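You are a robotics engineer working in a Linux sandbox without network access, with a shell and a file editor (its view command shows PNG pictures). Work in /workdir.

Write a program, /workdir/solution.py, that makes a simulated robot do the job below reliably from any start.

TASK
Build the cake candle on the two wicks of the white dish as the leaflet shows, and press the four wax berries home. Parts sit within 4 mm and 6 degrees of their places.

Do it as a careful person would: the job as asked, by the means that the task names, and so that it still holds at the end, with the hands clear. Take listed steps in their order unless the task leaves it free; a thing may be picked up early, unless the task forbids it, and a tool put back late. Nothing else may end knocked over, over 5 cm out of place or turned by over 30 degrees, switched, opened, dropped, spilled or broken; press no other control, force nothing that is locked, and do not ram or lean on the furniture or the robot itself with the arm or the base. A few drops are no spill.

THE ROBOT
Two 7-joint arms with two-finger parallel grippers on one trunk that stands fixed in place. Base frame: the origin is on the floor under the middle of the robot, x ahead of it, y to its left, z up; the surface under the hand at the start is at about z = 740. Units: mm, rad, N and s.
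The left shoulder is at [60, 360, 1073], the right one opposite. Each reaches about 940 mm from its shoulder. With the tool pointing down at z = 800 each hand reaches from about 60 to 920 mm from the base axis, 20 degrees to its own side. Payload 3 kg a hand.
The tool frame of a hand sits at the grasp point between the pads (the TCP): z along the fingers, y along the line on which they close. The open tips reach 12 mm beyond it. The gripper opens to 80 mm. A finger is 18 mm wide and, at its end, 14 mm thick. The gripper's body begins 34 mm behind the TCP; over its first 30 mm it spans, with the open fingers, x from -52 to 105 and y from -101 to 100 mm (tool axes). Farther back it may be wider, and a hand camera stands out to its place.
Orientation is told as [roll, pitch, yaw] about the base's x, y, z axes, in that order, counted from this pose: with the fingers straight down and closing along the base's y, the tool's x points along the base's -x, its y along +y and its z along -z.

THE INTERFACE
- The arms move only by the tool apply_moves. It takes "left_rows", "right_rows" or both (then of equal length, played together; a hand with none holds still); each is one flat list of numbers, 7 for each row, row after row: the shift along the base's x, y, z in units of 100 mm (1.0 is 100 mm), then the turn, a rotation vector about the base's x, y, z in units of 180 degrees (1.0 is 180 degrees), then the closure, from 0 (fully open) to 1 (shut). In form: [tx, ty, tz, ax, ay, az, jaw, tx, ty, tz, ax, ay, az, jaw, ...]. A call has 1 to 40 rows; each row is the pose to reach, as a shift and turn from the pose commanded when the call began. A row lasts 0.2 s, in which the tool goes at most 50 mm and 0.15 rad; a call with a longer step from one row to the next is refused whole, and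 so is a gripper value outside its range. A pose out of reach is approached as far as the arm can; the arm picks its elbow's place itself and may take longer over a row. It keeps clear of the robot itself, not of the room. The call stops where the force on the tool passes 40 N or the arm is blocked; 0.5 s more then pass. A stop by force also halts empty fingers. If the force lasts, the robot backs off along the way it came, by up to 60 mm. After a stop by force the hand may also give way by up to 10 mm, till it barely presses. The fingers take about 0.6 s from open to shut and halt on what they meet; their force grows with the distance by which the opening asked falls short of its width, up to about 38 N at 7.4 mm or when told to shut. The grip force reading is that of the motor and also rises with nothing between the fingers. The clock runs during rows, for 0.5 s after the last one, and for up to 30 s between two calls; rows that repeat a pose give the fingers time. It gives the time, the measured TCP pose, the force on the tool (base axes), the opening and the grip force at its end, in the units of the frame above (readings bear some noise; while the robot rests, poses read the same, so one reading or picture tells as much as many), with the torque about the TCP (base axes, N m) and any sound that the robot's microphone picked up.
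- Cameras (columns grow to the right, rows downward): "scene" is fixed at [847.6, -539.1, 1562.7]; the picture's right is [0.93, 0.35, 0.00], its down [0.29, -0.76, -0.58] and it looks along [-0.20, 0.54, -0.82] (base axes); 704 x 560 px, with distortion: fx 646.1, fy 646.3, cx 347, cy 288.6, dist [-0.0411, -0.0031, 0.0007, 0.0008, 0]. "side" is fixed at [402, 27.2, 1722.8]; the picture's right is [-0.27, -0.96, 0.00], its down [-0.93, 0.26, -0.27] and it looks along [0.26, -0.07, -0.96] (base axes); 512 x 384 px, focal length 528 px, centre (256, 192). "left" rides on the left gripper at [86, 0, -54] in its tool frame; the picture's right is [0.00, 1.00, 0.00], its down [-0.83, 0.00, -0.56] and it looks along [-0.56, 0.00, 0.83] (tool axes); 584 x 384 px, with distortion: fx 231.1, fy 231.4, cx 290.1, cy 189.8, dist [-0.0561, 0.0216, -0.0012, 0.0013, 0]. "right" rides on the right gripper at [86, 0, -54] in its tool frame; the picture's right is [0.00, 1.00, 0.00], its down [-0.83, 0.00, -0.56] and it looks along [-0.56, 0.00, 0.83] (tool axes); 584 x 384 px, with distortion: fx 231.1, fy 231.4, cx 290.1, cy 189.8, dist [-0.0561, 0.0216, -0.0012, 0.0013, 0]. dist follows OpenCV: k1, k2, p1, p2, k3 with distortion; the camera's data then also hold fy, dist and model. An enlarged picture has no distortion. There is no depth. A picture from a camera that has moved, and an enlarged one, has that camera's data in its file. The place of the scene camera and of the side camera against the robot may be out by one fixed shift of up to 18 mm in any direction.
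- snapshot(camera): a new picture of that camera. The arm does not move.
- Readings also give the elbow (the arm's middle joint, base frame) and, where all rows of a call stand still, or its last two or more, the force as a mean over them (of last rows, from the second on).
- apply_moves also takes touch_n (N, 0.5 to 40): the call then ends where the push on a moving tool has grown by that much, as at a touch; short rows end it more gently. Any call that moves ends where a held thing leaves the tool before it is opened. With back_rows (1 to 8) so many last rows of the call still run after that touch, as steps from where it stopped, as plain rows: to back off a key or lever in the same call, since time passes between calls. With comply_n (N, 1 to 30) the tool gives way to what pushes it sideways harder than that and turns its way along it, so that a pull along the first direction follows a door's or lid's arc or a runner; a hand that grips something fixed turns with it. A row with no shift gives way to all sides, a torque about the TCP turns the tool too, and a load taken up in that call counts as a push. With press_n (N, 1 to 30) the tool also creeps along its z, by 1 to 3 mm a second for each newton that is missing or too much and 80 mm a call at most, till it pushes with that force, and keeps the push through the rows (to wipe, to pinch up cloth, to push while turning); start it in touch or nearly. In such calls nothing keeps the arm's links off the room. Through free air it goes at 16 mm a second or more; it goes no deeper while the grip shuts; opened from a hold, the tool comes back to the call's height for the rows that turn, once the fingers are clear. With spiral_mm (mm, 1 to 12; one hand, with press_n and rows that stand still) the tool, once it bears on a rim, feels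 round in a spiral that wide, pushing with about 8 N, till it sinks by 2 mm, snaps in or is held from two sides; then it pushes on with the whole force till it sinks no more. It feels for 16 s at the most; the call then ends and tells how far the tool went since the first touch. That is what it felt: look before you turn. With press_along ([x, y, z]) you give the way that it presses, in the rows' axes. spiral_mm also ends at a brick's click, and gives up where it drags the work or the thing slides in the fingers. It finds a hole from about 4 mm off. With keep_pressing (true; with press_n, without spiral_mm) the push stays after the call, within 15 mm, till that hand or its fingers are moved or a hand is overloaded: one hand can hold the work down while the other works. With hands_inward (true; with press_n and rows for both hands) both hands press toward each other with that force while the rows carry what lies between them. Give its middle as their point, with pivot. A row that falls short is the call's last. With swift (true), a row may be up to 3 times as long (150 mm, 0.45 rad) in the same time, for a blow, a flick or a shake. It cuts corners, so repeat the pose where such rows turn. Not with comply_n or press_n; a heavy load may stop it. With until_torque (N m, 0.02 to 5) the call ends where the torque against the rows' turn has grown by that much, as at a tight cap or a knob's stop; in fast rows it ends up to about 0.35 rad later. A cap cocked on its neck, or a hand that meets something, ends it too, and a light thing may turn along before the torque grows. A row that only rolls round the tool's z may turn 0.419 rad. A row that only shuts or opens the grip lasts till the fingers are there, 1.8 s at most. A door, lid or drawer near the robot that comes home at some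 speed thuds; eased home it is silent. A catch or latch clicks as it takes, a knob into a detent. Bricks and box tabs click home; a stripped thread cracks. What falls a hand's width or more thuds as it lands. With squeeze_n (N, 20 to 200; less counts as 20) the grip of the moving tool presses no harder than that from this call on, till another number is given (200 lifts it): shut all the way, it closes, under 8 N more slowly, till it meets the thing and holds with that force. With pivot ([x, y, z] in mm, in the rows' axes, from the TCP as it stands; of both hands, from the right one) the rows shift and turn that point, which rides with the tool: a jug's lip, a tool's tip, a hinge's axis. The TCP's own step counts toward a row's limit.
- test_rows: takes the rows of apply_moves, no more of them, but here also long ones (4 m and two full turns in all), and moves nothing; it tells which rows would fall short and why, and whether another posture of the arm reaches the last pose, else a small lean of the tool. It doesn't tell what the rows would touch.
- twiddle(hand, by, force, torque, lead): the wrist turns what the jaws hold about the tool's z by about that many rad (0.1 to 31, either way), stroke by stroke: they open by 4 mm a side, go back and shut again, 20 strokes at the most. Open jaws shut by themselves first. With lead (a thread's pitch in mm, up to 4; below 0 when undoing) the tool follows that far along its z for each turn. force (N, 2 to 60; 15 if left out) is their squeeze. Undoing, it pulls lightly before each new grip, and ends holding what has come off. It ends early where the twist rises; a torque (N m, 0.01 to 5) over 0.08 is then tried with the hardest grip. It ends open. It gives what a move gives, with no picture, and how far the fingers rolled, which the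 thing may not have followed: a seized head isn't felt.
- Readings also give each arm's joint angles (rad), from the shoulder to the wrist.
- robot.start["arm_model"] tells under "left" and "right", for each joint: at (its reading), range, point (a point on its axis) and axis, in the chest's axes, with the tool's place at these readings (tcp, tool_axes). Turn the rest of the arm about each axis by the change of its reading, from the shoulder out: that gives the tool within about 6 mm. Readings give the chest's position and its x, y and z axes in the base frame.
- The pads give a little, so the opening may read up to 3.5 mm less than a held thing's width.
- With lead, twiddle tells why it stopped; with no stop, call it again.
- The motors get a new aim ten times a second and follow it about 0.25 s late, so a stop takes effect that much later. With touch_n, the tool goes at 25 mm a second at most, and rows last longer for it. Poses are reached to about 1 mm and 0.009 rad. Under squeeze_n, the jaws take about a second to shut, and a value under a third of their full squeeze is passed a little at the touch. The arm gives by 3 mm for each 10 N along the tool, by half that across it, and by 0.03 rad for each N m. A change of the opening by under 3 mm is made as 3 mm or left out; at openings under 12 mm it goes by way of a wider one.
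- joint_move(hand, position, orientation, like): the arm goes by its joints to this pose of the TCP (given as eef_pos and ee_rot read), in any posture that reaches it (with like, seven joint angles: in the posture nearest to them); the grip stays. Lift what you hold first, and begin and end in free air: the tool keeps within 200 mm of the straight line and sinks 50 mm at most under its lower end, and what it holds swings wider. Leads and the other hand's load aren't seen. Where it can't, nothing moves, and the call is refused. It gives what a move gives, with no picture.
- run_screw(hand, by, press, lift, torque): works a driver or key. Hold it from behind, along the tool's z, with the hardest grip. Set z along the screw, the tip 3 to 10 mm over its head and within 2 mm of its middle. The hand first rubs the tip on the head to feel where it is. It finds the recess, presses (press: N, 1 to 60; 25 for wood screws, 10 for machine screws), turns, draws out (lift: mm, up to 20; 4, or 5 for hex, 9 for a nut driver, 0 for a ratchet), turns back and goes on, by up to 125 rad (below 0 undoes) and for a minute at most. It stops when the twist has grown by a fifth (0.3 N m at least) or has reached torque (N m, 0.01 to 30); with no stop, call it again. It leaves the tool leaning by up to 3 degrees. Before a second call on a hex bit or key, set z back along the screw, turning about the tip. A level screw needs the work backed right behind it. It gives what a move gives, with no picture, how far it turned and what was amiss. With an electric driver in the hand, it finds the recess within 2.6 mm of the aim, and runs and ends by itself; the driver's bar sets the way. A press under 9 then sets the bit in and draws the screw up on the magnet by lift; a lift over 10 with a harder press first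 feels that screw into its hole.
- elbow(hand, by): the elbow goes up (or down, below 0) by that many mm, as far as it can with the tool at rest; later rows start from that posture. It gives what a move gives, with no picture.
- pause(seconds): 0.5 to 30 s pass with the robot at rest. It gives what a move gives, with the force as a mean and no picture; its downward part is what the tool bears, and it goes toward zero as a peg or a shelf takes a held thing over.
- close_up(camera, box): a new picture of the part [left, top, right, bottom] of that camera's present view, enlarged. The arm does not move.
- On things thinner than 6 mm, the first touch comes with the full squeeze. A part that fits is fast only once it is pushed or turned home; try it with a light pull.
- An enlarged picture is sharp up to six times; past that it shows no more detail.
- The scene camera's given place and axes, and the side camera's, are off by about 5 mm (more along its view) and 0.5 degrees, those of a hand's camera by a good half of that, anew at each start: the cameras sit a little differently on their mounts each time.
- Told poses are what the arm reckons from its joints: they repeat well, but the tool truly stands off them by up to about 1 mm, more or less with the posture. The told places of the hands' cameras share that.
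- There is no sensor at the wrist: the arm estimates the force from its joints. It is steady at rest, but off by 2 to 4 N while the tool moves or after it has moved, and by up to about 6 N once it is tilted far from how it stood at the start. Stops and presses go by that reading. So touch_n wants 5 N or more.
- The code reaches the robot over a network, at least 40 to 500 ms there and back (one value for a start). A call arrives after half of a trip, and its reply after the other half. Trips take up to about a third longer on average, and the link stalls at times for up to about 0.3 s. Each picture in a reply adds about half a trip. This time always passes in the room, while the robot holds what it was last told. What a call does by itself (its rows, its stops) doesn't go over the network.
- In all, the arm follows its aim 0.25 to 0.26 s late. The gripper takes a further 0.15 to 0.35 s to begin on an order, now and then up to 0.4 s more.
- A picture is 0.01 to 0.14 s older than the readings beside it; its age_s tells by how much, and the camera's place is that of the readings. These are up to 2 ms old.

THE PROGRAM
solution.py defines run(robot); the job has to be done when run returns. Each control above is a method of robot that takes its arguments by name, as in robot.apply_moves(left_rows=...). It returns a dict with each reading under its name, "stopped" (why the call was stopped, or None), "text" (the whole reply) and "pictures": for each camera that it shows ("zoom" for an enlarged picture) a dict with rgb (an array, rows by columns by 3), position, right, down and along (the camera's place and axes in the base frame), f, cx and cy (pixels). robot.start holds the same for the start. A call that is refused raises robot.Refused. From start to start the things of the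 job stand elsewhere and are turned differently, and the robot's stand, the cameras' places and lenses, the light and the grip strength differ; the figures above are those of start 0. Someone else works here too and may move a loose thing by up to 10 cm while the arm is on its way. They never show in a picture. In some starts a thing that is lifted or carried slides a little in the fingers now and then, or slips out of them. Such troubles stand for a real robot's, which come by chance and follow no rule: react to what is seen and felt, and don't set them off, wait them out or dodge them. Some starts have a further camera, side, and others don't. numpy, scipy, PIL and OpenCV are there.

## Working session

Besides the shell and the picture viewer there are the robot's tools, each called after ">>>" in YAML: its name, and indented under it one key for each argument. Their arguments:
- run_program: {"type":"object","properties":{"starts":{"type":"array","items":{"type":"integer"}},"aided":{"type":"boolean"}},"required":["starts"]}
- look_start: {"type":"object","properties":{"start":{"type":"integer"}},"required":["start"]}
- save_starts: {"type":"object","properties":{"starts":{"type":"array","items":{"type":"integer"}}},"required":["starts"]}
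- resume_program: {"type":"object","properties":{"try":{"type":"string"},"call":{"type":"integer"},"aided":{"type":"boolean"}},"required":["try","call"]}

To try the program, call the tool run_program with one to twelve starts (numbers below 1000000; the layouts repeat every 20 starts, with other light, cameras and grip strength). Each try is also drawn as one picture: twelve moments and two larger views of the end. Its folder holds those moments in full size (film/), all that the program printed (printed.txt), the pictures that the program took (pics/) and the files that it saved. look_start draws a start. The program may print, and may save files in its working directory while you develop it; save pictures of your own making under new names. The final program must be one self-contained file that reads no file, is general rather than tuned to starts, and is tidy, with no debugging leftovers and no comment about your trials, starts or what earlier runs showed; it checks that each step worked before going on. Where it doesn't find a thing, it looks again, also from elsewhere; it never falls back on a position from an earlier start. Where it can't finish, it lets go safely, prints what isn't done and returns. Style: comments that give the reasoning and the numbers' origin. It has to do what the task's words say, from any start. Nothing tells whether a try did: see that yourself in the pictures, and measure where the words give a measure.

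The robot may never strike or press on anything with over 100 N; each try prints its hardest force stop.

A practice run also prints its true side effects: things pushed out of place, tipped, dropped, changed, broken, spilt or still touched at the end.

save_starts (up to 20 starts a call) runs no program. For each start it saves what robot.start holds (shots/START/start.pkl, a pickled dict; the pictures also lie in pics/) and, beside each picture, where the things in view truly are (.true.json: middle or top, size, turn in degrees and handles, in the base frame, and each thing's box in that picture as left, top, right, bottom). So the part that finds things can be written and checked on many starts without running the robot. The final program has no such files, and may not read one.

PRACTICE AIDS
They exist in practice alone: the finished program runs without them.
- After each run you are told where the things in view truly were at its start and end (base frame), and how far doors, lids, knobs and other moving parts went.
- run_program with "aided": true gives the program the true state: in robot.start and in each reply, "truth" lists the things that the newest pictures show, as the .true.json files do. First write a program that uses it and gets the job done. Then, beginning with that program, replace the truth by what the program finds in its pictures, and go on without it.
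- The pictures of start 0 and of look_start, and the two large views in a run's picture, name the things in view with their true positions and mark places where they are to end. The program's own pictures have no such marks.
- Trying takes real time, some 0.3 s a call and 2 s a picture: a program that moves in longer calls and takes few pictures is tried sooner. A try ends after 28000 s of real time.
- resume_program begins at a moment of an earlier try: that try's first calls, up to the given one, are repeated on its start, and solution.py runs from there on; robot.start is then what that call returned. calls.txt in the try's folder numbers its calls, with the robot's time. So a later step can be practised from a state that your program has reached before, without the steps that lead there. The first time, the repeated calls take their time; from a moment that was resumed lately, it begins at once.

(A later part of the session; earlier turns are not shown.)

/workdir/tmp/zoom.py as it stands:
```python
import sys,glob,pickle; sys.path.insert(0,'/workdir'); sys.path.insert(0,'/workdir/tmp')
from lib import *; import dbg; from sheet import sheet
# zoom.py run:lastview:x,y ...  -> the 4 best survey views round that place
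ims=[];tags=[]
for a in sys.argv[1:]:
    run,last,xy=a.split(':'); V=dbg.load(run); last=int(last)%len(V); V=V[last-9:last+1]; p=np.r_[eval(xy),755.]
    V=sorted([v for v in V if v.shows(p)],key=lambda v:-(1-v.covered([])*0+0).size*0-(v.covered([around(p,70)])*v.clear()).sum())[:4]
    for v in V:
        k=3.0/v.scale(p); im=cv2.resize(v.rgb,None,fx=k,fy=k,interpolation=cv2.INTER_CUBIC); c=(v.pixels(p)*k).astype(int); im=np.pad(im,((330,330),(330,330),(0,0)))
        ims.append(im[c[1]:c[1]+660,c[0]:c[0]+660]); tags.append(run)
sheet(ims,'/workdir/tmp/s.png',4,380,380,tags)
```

>>> run_program:
  starts: [137,142,246,241,312,278,321,336,221,310]

```text
start 137: the program ran to its end; ended at 961 s after 682 calls; force stops 0; side effects: none; picture: runs/067_start137/film.png
truly, at the start (base frame, mm): wicked cake dish middle [599.0, 91.0, 787.0], turned -96.0 degrees; brown wax sponge middle [720.0, 277.0, 747.0], turned 62.0 degrees; wax cream layer middle [459.0, -43.0, 745.0], turned 1.0 degrees; pink wax sponge middle [433.0, -156.0, 747.0], turned 66.0 degrees; wax cream layer middle [436.0, 157.0, 745.0], turned 92.0 degrees; yellow wax sponge middle [483.0, 294.0, 747.0], turned 146.0 degrees; green wax icing middle [736.0, -110.0, 746.0], turned 154.0 degrees; wax strawberry middle [606.0, -56.0, 750.0], turned -162.0 degrees; wax blackberry middle [587.0, 261.0, 749.0], turned -147.0 degrees; wax blackberry middle [772.0, 15.0, 749.0], turned 75.0 degrees; wax strawberry middle [499.0, 82.0, 750.0], turned -140.0 degrees; unwicked tin middle [570.0, -308.0, 753.0], turned -90.0 degrees; unwicked tin middle [662.0, -308.0, 753.0], turned -90.0 degrees; unwicked tin middle [570.0, -400.0, 753.0], turned -90.0 degrees; red tape gun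 middle [554.0, 425.0, 769.0], turned 0.0 degrees; unwicked tin middle [662.0, -400.0, 753.0], turned -90.0 degrees
truly, at the end (base frame, mm): wicked cake dish middle [599.0, 92.0, 787.0], turned -96.0 degrees; brown wax sponge middle [600.0, 92.0, 756.0], turned -96.0 degrees; wax cream layer middle [600.0, 92.0, 792.0], turned -96.0 degrees; pink wax sponge middle [600.0, 92.0, 780.0], turned 84.0 degrees; wax cream layer middle [600.0, 91.0, 768.0], turned 83.0 degrees; yellow wax sponge middle [600.0, 92.0, 804.0], turned 84.0 degrees; green wax icing middle [600.0, 92.0, 816.0], turned 83.0 degrees; wax strawberry middle [606.0, 140.0, 829.0], turned -140.0 degrees; wax blackberry middle [598.0, 79.0, 827.0], turned 67.0 degrees; wax blackberry middle [601.0, 105.0, 827.0], turned 98.0 degrees; wax strawberry middle [593.0, 45.0, 829.0], turned -128.0 degrees; red tape gun middle [554.0, 425.0, 769.0], turned 0.0 degrees; unwicked tin middle [570.0, -400.0, 753.0], turned -90.0 degrees; unwicked tin middle [570.0, -308.0, 753.0], turned -90.0 degrees; unwicked tin middle [662.0, -400.0, 753.0], turned -90.0 degrees; unwicked tin middle [662.0, -308.0, 753.0], turned -90.0 degrees
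truly, parts that move: brown carton right bottom flap turns from 90 (shut) to 0 (open) degrees: -0 at the start, -0 to -0 on the way, -0 at the end; brown carton right wall turns from 90 (shut) to 0 (open) degrees: 2 at the start, 2 to 2 on the way, 2 at the end; brown carton back wall turns from 90 (shut) to 0 (open) degrees: 178 at the start, 178 to 178 on the way, 178 at the end; brown carton back bottom flap turns from 90 (shut) to 0 (open) degrees: 0 at the start, 0 to 0 on the way, 0 at the end; brown carton back top flap turns from 90 (shut) to 0 (open) degrees: 0 at the start, 0 to 0 on the way, 0 at the end
Starting afresh: the green is not where it was.
The cake candle is built and its berries are home.

start 142: the program ran to its end; ended at 990 s after 745 calls; force stops 0; side effects: none; picture: runs/067_start142/film.png
truly, at the start (base frame, mm): wicked cake dish middle [651.0, 141.0, 787.0], turned -89.0 degrees; brown wax sponge middle [640.0, 327.0, 747.0], turned -171.0 degrees; wax cream layer middle [514.0, 35.0, 745.0], turned -163.0 degrees; pink wax sponge middle [435.0, -98.0, 747.0], turned 56.0 degrees; wax cream layer middle [524.0, 176.0, 745.0], turned -102.0 degrees; yellow wax sponge middle [479.0, 329.0, 747.0], turned -61.0 degrees; green wax icing middle [656.0, -113.0, 746.0], turned 6.0 degrees; wax strawberry middle [438.0, 202.0, 750.0], turned 108.0 degrees; wax blackberry middle [796.0, 77.0, 749.0], turned -13.0 degrees; wax blackberry middle [814.0, 277.0, 749.0], turned -3.0 degrees; wax strawberry middle [647.0, 1.0, 750.0], turned -34.0 degrees; unwicked tin middle [620.0, -258.0, 753.0], turned -90.0 degrees; unwicked tin middle [712.0, -258.0, 753.0], turned -90.0 degrees; unwicked tin middle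 [620.0, -350.0, 753.0], turned -90.0 degrees; unwicked tin middle [712.0, -350.0, 753.0], turned -90.0 degrees; red tape gun middle [603.0, 476.0, 769.0], turned 0.0 degrees
truly, at the end (base frame, mm): wicked cake dish middle [651.0, 141.0, 787.0], turned -89.0 degrees; brown wax sponge middle [651.0, 140.0, 756.0], turned 91.0 degrees; wax cream layer middle [651.0, 140.0, 792.0], turned 91.0 degrees; pink wax sponge middle [651.0, 141.0, 780.0], turned 91.0 degrees; wax cream layer middle [651.0, 141.0, 768.0], turned -89.0 degrees; yellow wax sponge middle [651.0, 141.0, 804.0], turned -88.0 degrees; green wax icing middle [651.0, 142.0, 816.0], turned -89.0 degrees; wax strawberry middle [650.0, 190.0, 829.0], turned 48.0 degrees; wax blackberry middle [651.0, 129.0, 827.0], turned 132.0 degrees; wax blackberry middle [651.0, 155.0, 827.0], turned 76.0 degrees; wax strawberry middle [652.0, 94.0, 829.0], turned 47.0 degrees; red tape gun middle [603.0, 476.0, 769.0], turned 0.0 degrees; unwicked tin middle [620.0, -350.0, 753.0], turned -90.0 degrees; unwicked tin middle [620.0, -258.0, 753.0], turned -90.0 degrees; unwicked tin middle [712.0, -350.0, 753.0], turned -90.0 degrees; brown carton back bottom flap middle [486.0, 685.0, 750.0], turned to 0.0 degrees (shut 90.0, open 0.0)
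truly, parts that move: brown carton right bottom flap turns from 90 (shut) to 0 (open) degrees: -0 at the start, -0 to -0 on the way, -0 at the end; brown carton back bottom flap turns from 90 (shut) to 0 (open) degrees: 0 at the start, 0 to 0 on the way, 0 at the end; brown carton back top flap turns from 90 (shut) to 0 (open) degrees: 0 at the start, 0 to 0 on the way, 0 at the end; brown carton back wall turns from 90 (shut) to 0 (open) degrees: 178 at the start, 178 to 178 on the way, 178 at the end
Starting afresh: the left hand fell short by 61 mm and 0.37 rad (stopped in row 11 (left hand): the held thing left the tool; the commanded pose is now the measured one).
The cake candle is built and its berries are home.

start 246: the program ran to its end; ended at 858 s after 677 calls; force stops 0; side effects: none; picture: runs/067_start246/film.png
truly, at the start (base frame, mm): wicked cake dish middle [610.0, 115.0, 787.0], turned -90.0 degrees; brown wax sponge middle [642.0, 257.0, 747.0], turned -2.0 degrees; wax cream layer middle [430.0, -45.0, 745.0], turned 102.0 degrees; pink wax sponge middle [456.0, -165.0, 747.0], turned -165.0 degrees; wax cream layer middle [469.0, 126.0, 745.0], turned -1.0 degrees; yellow wax sponge middle [478.0, 249.0, 747.0], turned -17.0 degrees; green wax icing middle [625.0, -186.0, 746.0], turned -86.0 degrees; wax strawberry middle [762.0, -50.0, 750.0], turned 58.0 degrees; wax blackberry middle [426.0, 64.0, 749.0], turned 128.0 degrees; wax blackberry middle [763.0, -138.0, 749.0], turned 104.0 degrees; wax strawberry middle [542.0, -25.0, 750.0], turned -64.0 degrees; red tape gun middle [553.0, 376.0, 769.0], turned 0.0 degrees; unwicked tin middle [570.0, -358.0, 753.0], turned -90.0 degrees; unwicked tin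 middle [662.0, -358.0, 753.0], turned -90.0 degrees; wick bar middle [767.0, -338.0, 745.0], turned 0.0 degrees; unwicked tin middle [570.0, -450.0, 753.0], turned -90.0 degrees
truly, at the end (base frame, mm): wicked cake dish middle [611.0, 115.0, 787.0], turned -90.0 degrees; brown wax sponge middle [612.0, 115.0, 756.0], turned -90.0 degrees; wax cream layer middle [611.0, 115.0, 792.0], turned 91.0 degrees; pink wax sponge middle [612.0, 114.0, 780.0], turned 90.0 degrees; wax cream layer middle [611.0, 114.0, 768.0], turned 90.0 degrees; yellow wax sponge middle [611.0, 115.0, 804.0], turned -89.0 degrees; green wax icing middle [611.0, 116.0, 816.0], turned -89.0 degrees; wax strawberry middle [610.0, 164.0, 829.0], turned 76.0 degrees; wax blackberry middle [611.0, 103.0, 827.0], turned 89.0 degrees; wax blackberry middle [611.0, 129.0, 827.0], turned -89.0 degrees; wax strawberry middle [611.0, 68.0, 829.0], turned 64.0 degrees; red tape gun middle [553.0, 376.0, 769.0], turned 0.0 degrees; unwicked tin middle [570.0, -450.0, 753.0], turned -90.0 degrees; unwicked tin middle [570.0, -358.0, 753.0], turned -90.0 degrees; brown carton back wall middle [520.0, 585.0, 750.0], turned to 178.0 degrees (shut 90.0, open 0.0); brown carton back bottom flap middle [436.0, 585.0, 750.0], turned to 0.0 degrees (shut 90.0, open 0.0)
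truly, parts that move: brown carton right bottom flap turns from 90 (shut) to 0 (open) degrees: -0 at the start, -0 to -0 on the way, -0 at the end; brown carton right wall turns from 90 (shut) to 0 (open) degrees: 2 at the start, 2 to 2 on the way, 2 at the end; brown carton right top flap turns from 90 (shut) to 0 (open) degrees: -0 at the start, -0 to -0 on the way, -0 at the end; brown carton back wall turns from 90 (shut) to 0 (open) degrees: 178 at the start, 178 to 178 on the way, 178 at the end; brown carton back bottom flap turns from 90 (shut) to 0 (open) degrees: 0 at the start, 0 to 0 on the way, 0 at the end; brown carton back top flap turns from 90 (shut) to 0 (open) degrees: 0 at the start, 0 to 0 on the way, 0 at the end
The cake candle is built and its berries are home.

start 241: the program ran to its end; ended at 1035 s after 780 calls; force stops 0; side effects: none; picture: runs/067_start241/film.png
truly, at the start (base frame, mm): wicked cake dish middle [691.0, -63.0, 787.0], turned -86.0 degrees; brown wax sponge middle [783.0, 109.0, 747.0], turned -153.0 degrees; wax cream layer middle [558.0, -184.0, 745.0], turned 162.0 degrees; pink wax sponge middle [504.0, -310.0, 747.0], turned -127.0 degrees; wax cream layer middle [533.0, -52.0, 745.0], turned 136.0 degrees; yellow wax sponge middle [543.0, 92.0, 747.0], turned 36.0 degrees; green wax icing middle [817.0, -283.0, 746.0], turned -61.0 degrees; wax strawberry middle [676.0, -185.0, 750.0], turned 92.0 degrees; wax blackberry middle [860.0, -16.0, 749.0], turned 172.0 degrees; wax blackberry middle [617.0, -117.0, 749.0], turned 67.0 degrees; wax strawberry middle [695.0, -276.0, 750.0], turned -172.0 degrees; red tape gun middle [654.0, 275.0, 769.0], turned 0.0 degrees; unwicked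 tin middle [670.0, -458.0, 753.0], turned -90.0 degrees; brown carton right wall middle [620.0, 455.0, 744.0], turned to 2.0 degrees (shut 90.0, open 0.0); unwicked tin middle [670.0, -550.0, 753.0], turned -90.0 degrees; brown carton right bottom flap middle [540.0, 455.0, 744.0], turned to -0.0 degrees (shut 90.0, open 0.0)
truly, at the end (base frame, mm): wicked cake dish middle [692.0, -62.0, 787.0], turned -86.0 degrees; brown wax sponge middle [691.0, -61.0, 756.0], turned 93.0 degrees; wax cream layer middle [692.0, -61.0, 792.0], turned -86.0 degrees; pink wax sponge middle [692.0, -62.0, 780.0], turned -87.0 degrees; wax cream layer middle [692.0, -61.0, 768.0], turned 93.0 degrees; yellow wax sponge middle [692.0, -62.0, 804.0], turned 94.0 degrees; green wax icing middle [691.0, -63.0, 816.0], turned -87.0 degrees; wax strawberry middle [694.0, -111.0, 829.0], turned -132.0 degrees; wax blackberry middle [692.0, -76.0, 827.0], turned -102.0 degrees; wax blackberry middle [691.0, -50.0, 827.0], turned -172.0 degrees; wax strawberry middle [689.0, -15.0, 829.0], turned -115.0 degrees; brown carton back bottom flap middle [536.0, 485.0, 750.0], turned to 0.0 degrees (shut 90.0, open 0.0); brown carton back wall middle [620.0, 485.0, 750.0], turned to 178.0 degrees (shut 90.0, open 0.0); unwicked tin middle [670.0, -458.0, 753.0], turned -90.0 degrees; red tape gun middle [654.0, 275.0, 769.0], turned 0.0 degrees; unwicked tin middle [670.0, -550.0, 753.0], turned -90.0 degrees
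truly, parts that move: brown carton right wall turns from 90 (shut) to 0 (open) degrees: 2 at the start, 2 to 2 on the way, 2 at the end; brown carton right bottom flap turns from 90 (shut) to 0 (open) degrees: -0 at the start, -0 to -0 on the way, -0 at the end; brown carton back bottom flap turns from 90 (shut) to 0 (open) degrees: 0 at the start, 0 to 0 on the way, 0 at the end; brown carton back wall turns from 90 (shut) to 0 (open) degrees: 178 at the start, 178 to 178 on the way, 178 at the end; brown carton back top flap turns from 90 (shut) to 0 (open) degrees: 0 at the start, 0 to 0 on the way, 0 at the end; brown carton right top flap turns from 90 (shut) to 0 (open) degrees: -0 at the start, -0 to -0 on the way, -0 at the end
Starting afresh: the left hand has no free way.
The cake candle is built and its berries are home.

start 312: the program ran to its end; ended at 637 s after 332 calls; force stops 0; side effects: none; picture: runs/067_start312/film.png
truly, at the start (base frame, mm): wicked cake dish middle [699.0, 55.0, 787.0], turned -81.0 degrees; brown wax sponge middle [750.0, 212.0, 747.0], turned -1.0 degrees; wax cream layer middle [536.0, -63.0, 745.0], turned -40.0 degrees; pink wax sponge middle [470.0, -211.0, 747.0], turned -137.0 degrees; wax cream layer middle [531.0, 118.0, 745.0], turned 1.0 degrees; yellow wax sponge middle [547.0, 234.0, 747.0], turned 1.0 degrees; green wax icing middle [830.0, -136.0, 746.0], turned 46.0 degrees; wax strawberry middle [872.0, 192.0, 750.0], turned -3.0 degrees; wax blackberry middle [729.0, 278.0, 749.0], turned 7.0 degrees; wax blackberry middle [579.0, 45.0, 749.0], turned -5.0 degrees; wax strawberry middle [853.0, 69.0, 750.0], turned 9.0 degrees; red tape gun middle [654.0, 375.0, 769.0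], turned 0.0 degrees; brown carton right bottom flap middle [540.0, 555.0, 744.0], turned to -0.0 degrees (shut 90.0, open 0.0); brown carton right wall middle [620.0, 555.0, 744.0], turned to 2.0 degrees (shut 90.0, open 0.0); unwicked tin middle [670.0, -358.0, 753.0], turned -90.0 degrees; brown carton back bottom flap middle [536.0, 585.0, 750.0], turned to 0.0 degrees (shut 90.0, open 0.0)
truly, at the end (base frame, mm): wicked cake dish middle [699.0, 55.0, 787.0], turned -82.0 degrees; brown wax sponge middle [699.0, 55.0, 756.0], turned -82.0 degrees; wax cream layer middle [536.0, -63.0, 745.0], turned -40.0 degrees; pink wax sponge middle [470.0, -211.0, 747.0], turned -137.0 degrees; wax cream layer middle [619.0, 127.0, 749.0], turned 91.0 degrees; yellow wax sponge middle [547.0, 234.0, 747.0], turned 1.0 degrees; green wax icing middle [830.0, -136.0, 746.0], turned 46.0 degrees; wax strawberry middle [872.0, 192.0, 750.0], turned -3.0 degrees; wax blackberry middle [729.0, 278.0, 749.0], turned 7.0 degrees; wax blackberry middle [579.0, 45.0, 749.0], turned -5.0 degrees; wax strawberry middle [853.0, 69.0, 750.0], turned 9.0 degrees; red tape gun middle [654.0, 375.0, 769.0], turned 0.0 degrees; brown carton back bottom flap middle [536.0, 585.0, 750.0], turned to 0.0 degrees (shut 90.0, open 0.0); unwicked tin middle [670.0, -450.0, 753.0], turned -90.0 degrees; unwicked tin middle [670.0, -358.0, 753.0], turned -90.0 degrees; brown carton right wall middle [620.0, 555.0, 744.0], turned to 2.0 degrees (shut 90.0, open 0.0)
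truly, parts that move: brown carton right bottom flap turns from 90 (shut) to 0 (open) degrees: -0 at the start, -0 to -0 on the way, -0 at the end; brown carton right wall turns from 90 (shut) to 0 (open) degrees: 2 at the start, 2 to 2 on the way, 2 at the end; brown carton back bottom flap turns from 90 (shut) to 0 (open) degrees: 0 at the start, 0 to 0 on the way, 0 at the end; brown carton back wall turns from 90 (shut) to 0 (open) degrees: 178 at the start, 178 to 178 on the way, 178 at the end; brown carton right top flap turns from 90 (shut) to 0 (open) degrees: -0 at the start, -0 to -0 on the way, -0 at the end
Starting afresh: the right hand fell short by 18 mm and 0.07 rad (stopped in row 14 (right hand): the held thing left the tool; the commanded pose is now the measured one).
Starting afresh: there is no room to slide the cream.
Not done: the cream layer, the pink layer, the cream layer, the yellow layer, the green layer, a blackberry, a blackberry, a strawberry, a strawberry.

start 278: the program ran to its end; ended at 1015 s after 759 calls; force stops 0; side effects: none; picture: runs/067_start278/film.png
truly, at the start (base frame, mm): wicked cake dish middle [589.0, 58.0, 787.0], turned -92.0 degrees; brown wax sponge middle [693.0, 204.0, 747.0], turned 80.0 degrees; wax cream layer middle [466.0, -95.0, 745.0], turned -7.0 degrees; pink wax sponge middle [461.0, -207.0, 747.0], turned -104.0 degrees; wax cream layer middle [498.0, 203.0, 745.0], turned -5.0 degrees; yellow wax sponge middle [423.0, 82.0, 747.0], turned 106.0 degrees; green wax icing middle [694.0, -161.0, 746.0], turned -57.0 degrees; wax strawberry middle [395.0, -80.0, 750.0], turned -176.0 degrees; wax blackberry middle [583.0, -78.0, 749.0], turned 159.0 degrees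; wax blackberry middle [492.0, 115.0, 749.0], turned 106.0 degrees; wax strawberry middle [768.0, -21.0, 750.0], turned 20.0 degrees; red tape gun middle [553.0, 376.0, 769.0], turned 0.0 degrees; unwicked tin middle [662.0, -358.0, 753.0], turned -90.0 degrees; unwicked tin middle [570.0, -358.0, 753.0], turned -90.0 degrees; wick bar middle [767.0, -338.0, 745.0], turned 0.0 degrees; wick bar middle [767.0, -386.0, 745.0], turned 0.0 degrees
truly, at the end (base frame, mm): wicked cake dish middle [589.0, 58.0, 787.0], turned -92.0 degrees; brown wax sponge middle [589.0, 58.0, 756.0], turned 88.0 degrees; wax cream layer middle [589.0, 57.0, 792.0], turned 88.0 degrees; pink wax sponge middle [589.0, 57.0, 780.0], turned -92.0 degrees; wax cream layer middle [590.0, 57.0, 768.0], turned 88.0 degrees; yellow wax sponge middle [589.0, 57.0, 804.0], turned 88.0 degrees; green wax icing middle [589.0, 57.0, 816.0], turned -93.0 degrees; wax strawberry middle [591.0, 105.0, 829.0], turned 104.0 degrees; wax blackberry middle [590.0, 70.0, 827.0], turned -108.0 degrees; wax blackberry middle [588.0, 44.0, 827.0], turned 86.0 degrees; wax strawberry middle [587.0, 9.0, 829.0], turned -138.0 degrees; red tape gun middle [553.0, 376.0, 769.0], turned 0.0 degrees; unwicked tin middle [570.0, -450.0, 753.0], turned -90.0 degrees; unwicked tin middle [570.0, -358.0, 753.0], turned -90.0 degrees; brown carton right wall middle [520.0, 555.0, 744.0], turned to 2.0 degrees (shut 90.0, open 0.0); brown carton right bottom flap middle [440.0, 555.0, 744.0], turned to -0.0 degrees (shut 90.0, open 0.0)
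truly, parts that move: brown carton right wall turns from 90 (shut) to 0 (open) degrees: 2 at the start, 2 to 2 on the way, 2 at the end; brown carton right bottom flap turns from 90 (shut) to 0 (open) degrees: -0 at the start, -0 to -0 on the way, -0 at the end; brown carton right top flap turns from 90 (shut) to 0 (open) degrees: -0 at the start, -0 to -0 on the way, -0 at the end; brown carton back wall turns from 90 (shut) to 0 (open) degrees: 178 at the start, 178 to 178 on the way, 178 at the end
Starting afresh: the left hand fell short by 1 mm and 0.01 rad (stopped in row 3 (left hand): the held thing left the tool; the commanded pose is now the measured one).
Starting afresh: the cream is not where it was.
The cake candle is built and its berries are home.

start 321: the program ran to its end; ended at 877 s after 677 calls; force stops 0; side effects: none; picture: runs/067_start321/film.png
truly, at the start (base frame, mm): wicked cake dish middle [691.0, -62.0, 787.0], turned -86.0 degrees; brown wax sponge middle [783.0, 109.0, 747.0], turned -153.0 degrees; wax cream layer middle [558.0, -184.0, 745.0], turned 162.0 degrees; pink wax sponge middle [504.0, -310.0, 747.0], turned -127.0 degrees; wax cream layer middle [533.0, -52.0, 745.0], turned 136.0 degrees; yellow wax sponge middle [543.0, 92.0, 747.0], turned 36.0 degrees; green wax icing middle [817.0, -283.0, 746.0], turned -61.0 degrees; wax strawberry middle [677.0, -184.0, 750.0], turned 92.0 degrees; wax blackberry middle [860.0, -15.0, 749.0], turned 172.0 degrees; wax blackberry middle [617.0, -117.0, 749.0], turned 67.0 degrees; wax strawberry middle [695.0, -276.0, 750.0], turned -172.0 degrees; red tape gun middle [653.0, 276.0, 769.0], turned 0.0 degrees; unwicked tin middle [670.0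, -458.0, 753.0], turned -90.0 degrees; berry block middle [790.0, -65.0, 748.0], turned -90.0 degrees
truly, at the end (base frame, mm): wicked cake dish middle [691.0, -62.0, 787.0], turned -86.0 degrees; brown wax sponge middle [691.0, -63.0, 756.0], turned 94.0 degrees; wax cream layer middle [691.0, -62.0, 792.0], turned -86.0 degrees; pink wax sponge middle [692.0, -62.0, 780.0], turned -86.0 degrees; wax cream layer middle [691.0, -62.0, 768.0], turned 94.0 degrees; yellow wax sponge middle [692.0, -62.0, 804.0], turned 93.0 degrees; green wax icing middle [691.0, -63.0, 816.0], turned -87.0 degrees; wax strawberry middle [694.0, -111.0, 829.0], turned -131.0 degrees; wax blackberry middle [691.0, -50.0, 827.0], turned -103.0 degrees; wax blackberry middle [692.0, -76.0, 827.0], turned 79.0 degrees; wax strawberry middle [689.0, -15.0, 829.0], turned -114.0 degrees; brown carton back bottom flap middle [536.0, 485.0, 750.0], turned to 0.0 degrees (shut 90.0, open 0.0); brown carton back wall middle [620.0, 485.0, 750.0], turned to 178.0 degrees (shut 90.0, open 0.0); unwicked tin middle [670.0, -458.0, 753.0], turned -90.0 degrees; red tape gun middle [653.0, 276.0, 769.0], turned 0.0 degrees; unwicked tin middle [670.0, -550.0, 753.0], turned -90.0 degrees
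truly, parts that move: brown carton back bottom flap turns from 90 (shut) to 0 (open) degrees: 0 at the start, 0 to 0 on the way, 0 at the end; brown carton right bottom flap turns from 90 (shut) to 0 (open) degrees: -0 at the start, -0 to -0 on the way, -0 at the end; brown carton back wall turns from 90 (shut) to 0 (open) degrees: 178 at the start, 178 to 178 on the way, 178 at the end; brown carton right wall turns from 90 (shut) to 0 (open) degrees: 2 at the start, 2 to 2 on the way, 2 at the end; brown carton front bottom flap turns from 90 (shut) to 0 (open) degrees: 0 at the start, 0 to 0 on the way, 0 at the end; brown carton back top flap turns from 90 (shut) to 0 (open) degrees: 0 at the start, 0 to 0 on the way, 0 at the end; brown carton right top flap turns from 90 (shut) to 0 (open) degrees: -0 at the start, -0 to -0 on the way, -0 at the end
The cake candle is built and its berries are home.

start 336: the program ran to its end; ended at 1303 s after 732 calls; force stops 0; side effects: none; picture: runs/067_start336/film.png
truly, at the start (base frame, mm): wicked cake dish middle [459.0, 60.0, 787.0], turned 175.0 degrees; brown wax sponge middle [611.0, 215.0, 747.0], turned -168.0 degrees; wax cream layer middle [501.0, -65.0, 745.0], turned -16.0 degrees; pink wax sponge middle [434.0, -171.0, 747.0], turned 177.0 degrees; wax cream layer middle [431.0, 157.0, 745.0], turned -4.0 degrees; yellow wax sponge middle [440.0, 261.0, 747.0], turned 4.0 degrees; green wax icing middle [638.0, -155.0, 746.0], turned 172.0 degrees; wax strawberry middle [584.0, 91.0, 750.0], turned 47.0 degrees; wax blackberry middle [766.0, -39.0, 749.0], turned -86.0 degrees; wax blackberry middle [534.0, -99.0, 759.0], turned 102.0 degrees; wax strawberry middle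 [627.0, -72.0, 750.0], turned 84.0 degrees; unwicked tin middle [570.0, -358.0, 753.0], turned -90.0 degrees; red tape gun middle [554.0, 375.0, 769.0], turned 0.0 degrees; unwicked tin middle [662.0, -358.0, 753.0], turned -90.0 degrees; unwicked tin middle [570.0, -450.0, 753.0], turned -90.0 degrees; wick bar middle [767.0, -338.0, 745.0], turned 0.0 degrees
truly, at the end (base frame, mm): wicked cake dish middle [459.0, 61.0, 787.0], turned 176.0 degrees; brown wax sponge middle [458.0, 62.0, 756.0], turned 175.0 degrees; wax cream layer middle [459.0, 62.0, 792.0], turned -5.0 degrees; pink wax sponge middle [460.0, 62.0, 780.0], turned 175.0 degrees; wax cream layer middle [459.0, 62.0, 768.0], turned -5.0 degrees; yellow wax sponge middle [459.0, 62.0, 804.0], turned 175.0 degrees; green wax icing middle [460.0, 62.0, 816.0], turned 176.0 degrees; wax strawberry middle [508.0, 58.0, 829.0], turned -51.0 degrees; wax blackberry middle [447.0, 63.0, 827.0], turned 12.0 degrees; wax blackberry middle [473.0, 61.0, 827.0], turned -21.0 degrees; wax strawberry middle [412.0, 65.0, 829.0], turned -33.0 degrees; red tape gun middle [554.0, 375.0, 769.0], turned 0.0 degrees; unwicked tin middle [570.0, -450.0, 753.0], turned -90.0 degrees; unwicked tin middle [570.0, -358.0, 753.0], turned -90.0 degrees; brown carton back wall middle [520.0, 585.0, 750.0], turned to 178.0 degrees (shut 90.0, open 0.0); brown carton back bottom flap middle [436.0, 585.0, 750.0], turned to 0.0 degrees (shut 90.0, open 0.0)
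truly, parts that move: brown carton right bottom flap turns from 90 (shut) to 0 (open) degrees: -0 at the start, -0 to -0 on the way, -0 at the end; brown carton right wall turns from 90 (shut) to 0 (open) degrees: 2 at the start, 2 to 2 on the way, 2 at the end; brown carton back wall turns from 90 (shut) to 0 (open) degrees: 178 at the start, 178 to 178 on the way, 178 at the end; brown carton back bottom flap turns from 90 (shut) to 0 (open) degrees: 0 at the start, 0 to 0 on the way, 0 at the end; brown carton right top flap turns from 90 (shut) to 0 (open) degrees: -0 at the start, -0 to -0 on the way, -0 at the end; brown carton back top flap turns from 90 (shut) to 0 (open) degrees: 0 at the start, 0 to 0 on the way, 0 at the end
Starting afresh: the cream is not where it was.
The cake candle is built and its berries are home.

start 221: the program ran to its end; ended at 944 s after 641 calls; force stops 0; side effects: none; picture: runs/067_start221/film.png
truly, at the start (base frame, mm): wicked cake dish middle [691.0, -62.0, 787.0], turned -86.0 degrees; brown wax sponge middle [783.0, 109.0, 747.0], turned -153.0 degrees; wax cream layer middle [558.0, -184.0, 745.0], turned 162.0 degrees; pink wax sponge middle [504.0, -310.0, 747.0], turned -127.0 degrees; wax cream layer middle [533.0, -52.0, 745.0], turned 136.0 degrees; yellow wax sponge middle [543.0, 92.0, 747.0], turned 36.0 degrees; green wax icing middle [817.0, -283.0, 746.0], turned -61.0 degrees; wax strawberry middle [677.0, -184.0, 750.0], turned 92.0 degrees; wax blackberry middle [860.0, -15.0, 749.0], turned 172.0 degrees; wax blackberry middle [617.0, -117.0, 749.0], turned 67.0 degrees; wax strawberry middle [695.0, -276.0, 750.0], turned -172.0 degrees; unwicked tin middle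 [670.0, -458.0, 753.0], turned -90.0 degrees; red tape gun middle [653.0, 276.0, 769.0], turned 0.0 degrees; unwicked tin middle [670.0, -550.0, 753.0], turned -90.0 degrees; unwicked tin middle [762.0, -458.0, 753.0], turned -90.0 degrees; unwicked tin middle [762.0, -550.0, 753.0], turned -90.0 degrees
truly, at the end (base frame, mm): wicked cake dish middle [691.0, -62.0, 787.0], turned -86.0 degrees; brown wax sponge middle [691.0, -62.0, 756.0], turned 94.0 degrees; wax cream layer middle [691.0, -62.0, 792.0], turned -86.0 degrees; pink wax sponge middle [692.0, -62.0, 780.0], turned -86.0 degrees; wax cream layer middle [691.0, -61.0, 768.0], turned 94.0 degrees; yellow wax sponge middle [692.0, -62.0, 804.0], turned 93.0 degrees; green wax icing middle [691.0, -63.0, 816.0], turned -86.0 degrees; wax strawberry middle [695.0, -111.0, 829.0], turned -129.0 degrees; wax blackberry middle [690.0, -50.0, 827.0], turned -101.0 degrees; wax blackberry middle [692.0, -76.0, 827.0], turned 98.0 degrees; wax strawberry middle [688.0, -15.0, 829.0], turned -115.0 degrees; brown carton back wall middle [620.0, 485.0, 750.0], turned to 178.0 degrees (shut 90.0, open 0.0); brown carton right wall middle [620.0, 455.0, 744.0], turned to 2.0 degrees (shut 90.0, open 0.0); unwicked tin middle [670.0, -458.0, 753.0], turned -90.0 degrees; red tape gun middle [653.0, 276.0, 769.0], turned 0.0 degrees; unwicked tin middle [670.0, -550.0, 753.0], turned -90.0 degrees
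truly, parts that move: brown carton back bottom flap turns from 90 (shut) to 0 (open) degrees: 0 at the start, 0 to 0 on the way, 0 at the end; brown carton right bottom flap turns from 90 (shut) to 0 (open) degrees: -0 at the start, -0 to -0 on the way, -0 at the end; brown carton back wall turns from 90 (shut) to 0 (open) degrees: 178 at the start, 178 to 178 on the way, 178 at the end; brown carton right wall turns from 90 (shut) to 0 (open) degrees: 2 at the start, 2 to 2 on the way, 2 at the end; brown carton right top flap turns from 90 (shut) to 0 (open) degrees: -0 at the start, -0 to -0 on the way, -0 at the end; brown carton back top flap turns from 90 (shut) to 0 (open) degrees: 0 at the start, 0 to 0 on the way, 0 at the end
The cake candle is built and its berries are home.

start 310: the program ran to its end; ended at 1027 s after 744 calls; force stops 0; side effects: none; picture: runs/067_start310/film.png
truly, at the start (base frame, mm): wicked cake dish middle [600.0, 48.0, 787.0], turned -89.0 degrees; brown wax sponge middle [653.0, 251.0, 747.0], turned 21.0 degrees; wax cream layer middle [469.0, -6.0, 745.0], turned 167.0 degrees; pink wax sponge middle [453.0, -112.0, 747.0], turned -9.0 degrees; wax cream layer middle [392.0, 258.0, 745.0], turned -87.0 degrees; yellow wax sponge middle [454.0, 107.0, 747.0], turned -42.0 degrees; green wax icing middle [613.0, -148.0, 746.0], turned 112.0 degrees; wax strawberry middle [760.0, 136.0, 750.0], turned 62.0 degrees; wax blackberry middle [471.0, 275.0, 749.0], turned -74.0 degrees; wax blackberry middle [735.0, -101.0, 749.0], turned -159.0 degrees; wax strawberry middle [514.0, 278.0, 750.0], turned -159.0 degrees; red tape gun middle [554.0, 425.0, 769.0], turned 0.0 degrees; brown carton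 right bottom flap middle [440.0, 605.0, 744.0], turned to -0.0 degrees (shut 90.0, open 0.0); brown carton right wall middle [520.0, 605.0, 744.0], turned to 2.0 degrees (shut 90.0, open 0.0); brown carton back bottom flap middle [436.0, 635.0, 750.0], turned to 0.0 degrees (shut 90.0, open 0.0); brown carton back wall middle [520.0, 635.0, 750.0], turned to 178.0 degrees (shut 90.0, open 0.0)
truly, at the end (base frame, mm): wicked cake dish middle [600.0, 48.0, 787.0], turned -89.0 degrees; brown wax sponge middle [599.0, 48.0, 756.0], turned -89.0 degrees; wax cream layer middle [600.0, 48.0, 768.0], turned 91.0 degrees; pink wax sponge middle [600.0, 48.0, 780.0], turned 89.0 degrees; wax cream layer middle [600.0, 48.0, 792.0], turned -89.0 degrees; yellow wax sponge middle [600.0, 47.0, 804.0], turned -90.0 degrees; green wax icing middle [599.0, 47.0, 816.0], turned 91.0 degrees; wax strawberry middle [600.0, -1.0, 829.0], turned 45.0 degrees; wax blackberry middle [599.0, 60.0, 827.0], turned -18.0 degrees; wax blackberry middle [599.0, 34.0, 827.0], turned -88.0 degrees; wax strawberry middle [598.0, 95.0, 829.0], turned -117.0 degrees; red tape gun middle [554.0, 425.0, 769.0], turned 0.0 degrees; unwicked tin middle [570.0, -400.0, 753.0], turned -90.0 degrees; unwicked tin middle [570.0, -308.0, 753.0], turned -90.0 degrees; unwicked tin middle [662.0, -400.0, 753.0], turned -90.0 degrees; unwicked tin middle [662.0, -308.0, 753.0], turned -90.0 degrees
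truly, parts that move: brown carton right bottom flap turns from 90 (shut) to 0 (open) degrees: -0 at the start, -0 to -0 on the way, -0 at the end; brown carton right wall turns from 90 (shut) to 0 (open) degrees: 2 at the start, 2 to 2 on the way, 2 at the end; brown carton back bottom flap turns from 90 (shut) to 0 (open) degrees: 0 at the start, 0 to 0 on the way, 0 at the end; brown carton back wall turns from 90 (shut) to 0 (open) degrees: 178 at the start, 178 to 178 on the way, 178 at the end
Starting afresh: the right hand fell short by 1 mm and 0.01 rad (stopped in row 3 (right hand): the held thing left the tool; the commanded pose is now the measured one).
Starting afresh: the blackberry is not where it was.
The cake candle is built and its berries are home.
```

```bash
cd /workdir; grep -v -E ' (slab|face|leaflet|untwist) ' runs/067_start312/notes.txt | grep -v -E 'layer (brown|pink|yellow|green)' | tail -42 | cut -c1-200; python tmp/zoom.py 067_start312:-1:619,127 2>&1 | tail -1; ls runs/067_start312/state*
```

```text
13 c49 thread 30 -0.78 [-0.30 0.60 -0.40] [0 0] 3.14
14 c53 >> add_layer
15 c61 measure cream [530.7 116.8 740.0] [1.05 0.00] 0.00 0.96
15 c61 grasp right 0.36 False [530.7 116.8 754.5] [0.00 0.00 0.00] [30.0 2.46]
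15 c68 shut 49.3 27.4
15 c69 >> thread right
15 c72 STOP stopped in row 14 (right hand): the held thing left the tool; the commanded pose is now the measured one [479.9 420.0 1050.1] [694.0 57.7 880.8]
15 c72 TROUBLE the right hand fell short by 18 mm and 0.07 rad (stopped in row 14 (right hand): the held thing left the tool; the commanded pose is now the measured one)
25 c102 layer cream 1 [534.9 -62.9 741.6] [-0.76 0.65 -0.01] [-0.02 -0.01 1.00] 0.97 True
25 c102 layer cream 1 [623.5 68.4 745.6] [-0.00 1.00 0.02] [-0.15 -0.02 0.99] 1.00 False
25 c102 >> add_layer
26 c106 measure cream [624.4 68.7 745.5] [0.87 0.00] 8.45 1.00
26 c108 slid [624.2 128.6 745.5] [2.64 0.01]
36 c139 layer cream 1 [535.1 -63.4 741.7] [-0.76 0.65 -0.00] [-0.02 -0.02 1.00] 0.98 True
36 c139 layer cream 1 [621.3 127.0 745.7] [-0.03 1.00 -0.00] [-0.17 -0.00 0.99] 1.00 False
36 c139 >> add_layer
37 c144 measure cream [622.8 127.0 745.7] [1.50 0.02] 9.88 0.89
37 c146 slid [622.8 127.0 745.7] [0.22 0.00]
47 c176 layer cream 1 [535.2 -63.0 741.9] [-0.76 0.65 -0.00] [-0.03 -0.03 1.00] 0.97 True
47 c176 layer cream 1 [621.0 127.0 745.9] [-0.02 1.00 0.00] [-0.18 -0.00 0.98] 0.99 False
47 c176 >> add_layer
47 c176 TROUBLE there is no room to slide the cream
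57 c202 layer cream 1 [535.1 -63.0 741.9] [-0.76 0.64 -0.01] [-0.02 -0.01 1.00] 0.98 True
57 c202 layer cream 1 [621.0 127.0 745.8] [-0.03 1.00 -0.00] [-0.18 -0.00 0.98] 0.99 False
57 c202 >> add_layer
58 c207 measure cream [622.4 127.5 745.7] [1.50 0.01] 10.3 0.92
58 c209 slid [622.4 127.5 745.7] [0.00 0.00]
68 c240 layer cream 1 [534.8 -62.9 741.3] [-0.76 0.65 -0.01] [-0.03 -0.02 1.00] 0.98 True
68 c240 layer cream 1 [620.8 127.3 745.4] [-0.02 1.00 -0.00] [-0.18 -0.00 0.98] 0.99 False
68 c240 >> add_layer
69 c245 measure cream [622.0 127.4 745.2] [1.24 0.01] 10.5 0.88
69 c247 slid [622.0 127.4 745.2] [0.10 0.00]
79 c278 layer cream 1 [534.8 -63.3 741.4] [-0.76 0.64 -0.01] [-0.02 -0.01 1.00] 0.97 True
79 c278 layer cream 1 [620.4 126.8 745.4] [-0.03 1.00 0.00] [-0.18 -0.00 0.98] 0.98 False
79 c278 >> add_layer
80 c283 measure cream [621.8 127.3 745.4] [1.45 0.01] 10.2 0.86
80 c285 slid [621.8 127.3 745.4] [0.20 0.00]
90 c317 layer cream 1 [535.0 -63.0 741.5] [-0.76 0.65 -0.01] [-0.03 -0.02 1.00] 0.99 True
90 c317 layer cream 1 [620.0 127.1 745.5] [-0.02 1.00 -0.00] [-0.17 -0.00 0.98] 1.00 False
90 c317 >> add_layer
91 c322 measure cream [621.6 126.8 745.5] [1.65 0.02] 9.99 0.76
91 c324 slid [621.6 126.8 745.5] [0.33 0.01]
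  V=sorted([v for v in V if v.shows(p)],key=lambda v:-(1-v.covered([])*0+0).size*0-(v.covered([around(p,70)])*v.clear()).sum())[:4]
runs/067_start312/state_102.pkl
runs/067_start312/state_139.pkl
runs/067_start312/state_176.pkl
runs/067_start312/state_202.pkl
runs/067_start312/state_240.pkl
runs/067_start312/state_26.pkl
runs/067_start312/state_278.pkl
runs/067_start312/state_317.pkl
runs/067_start312/state_38.pkl
runs/067_start312/state_53.pkl
runs/067_start312/state_69.pkl
```

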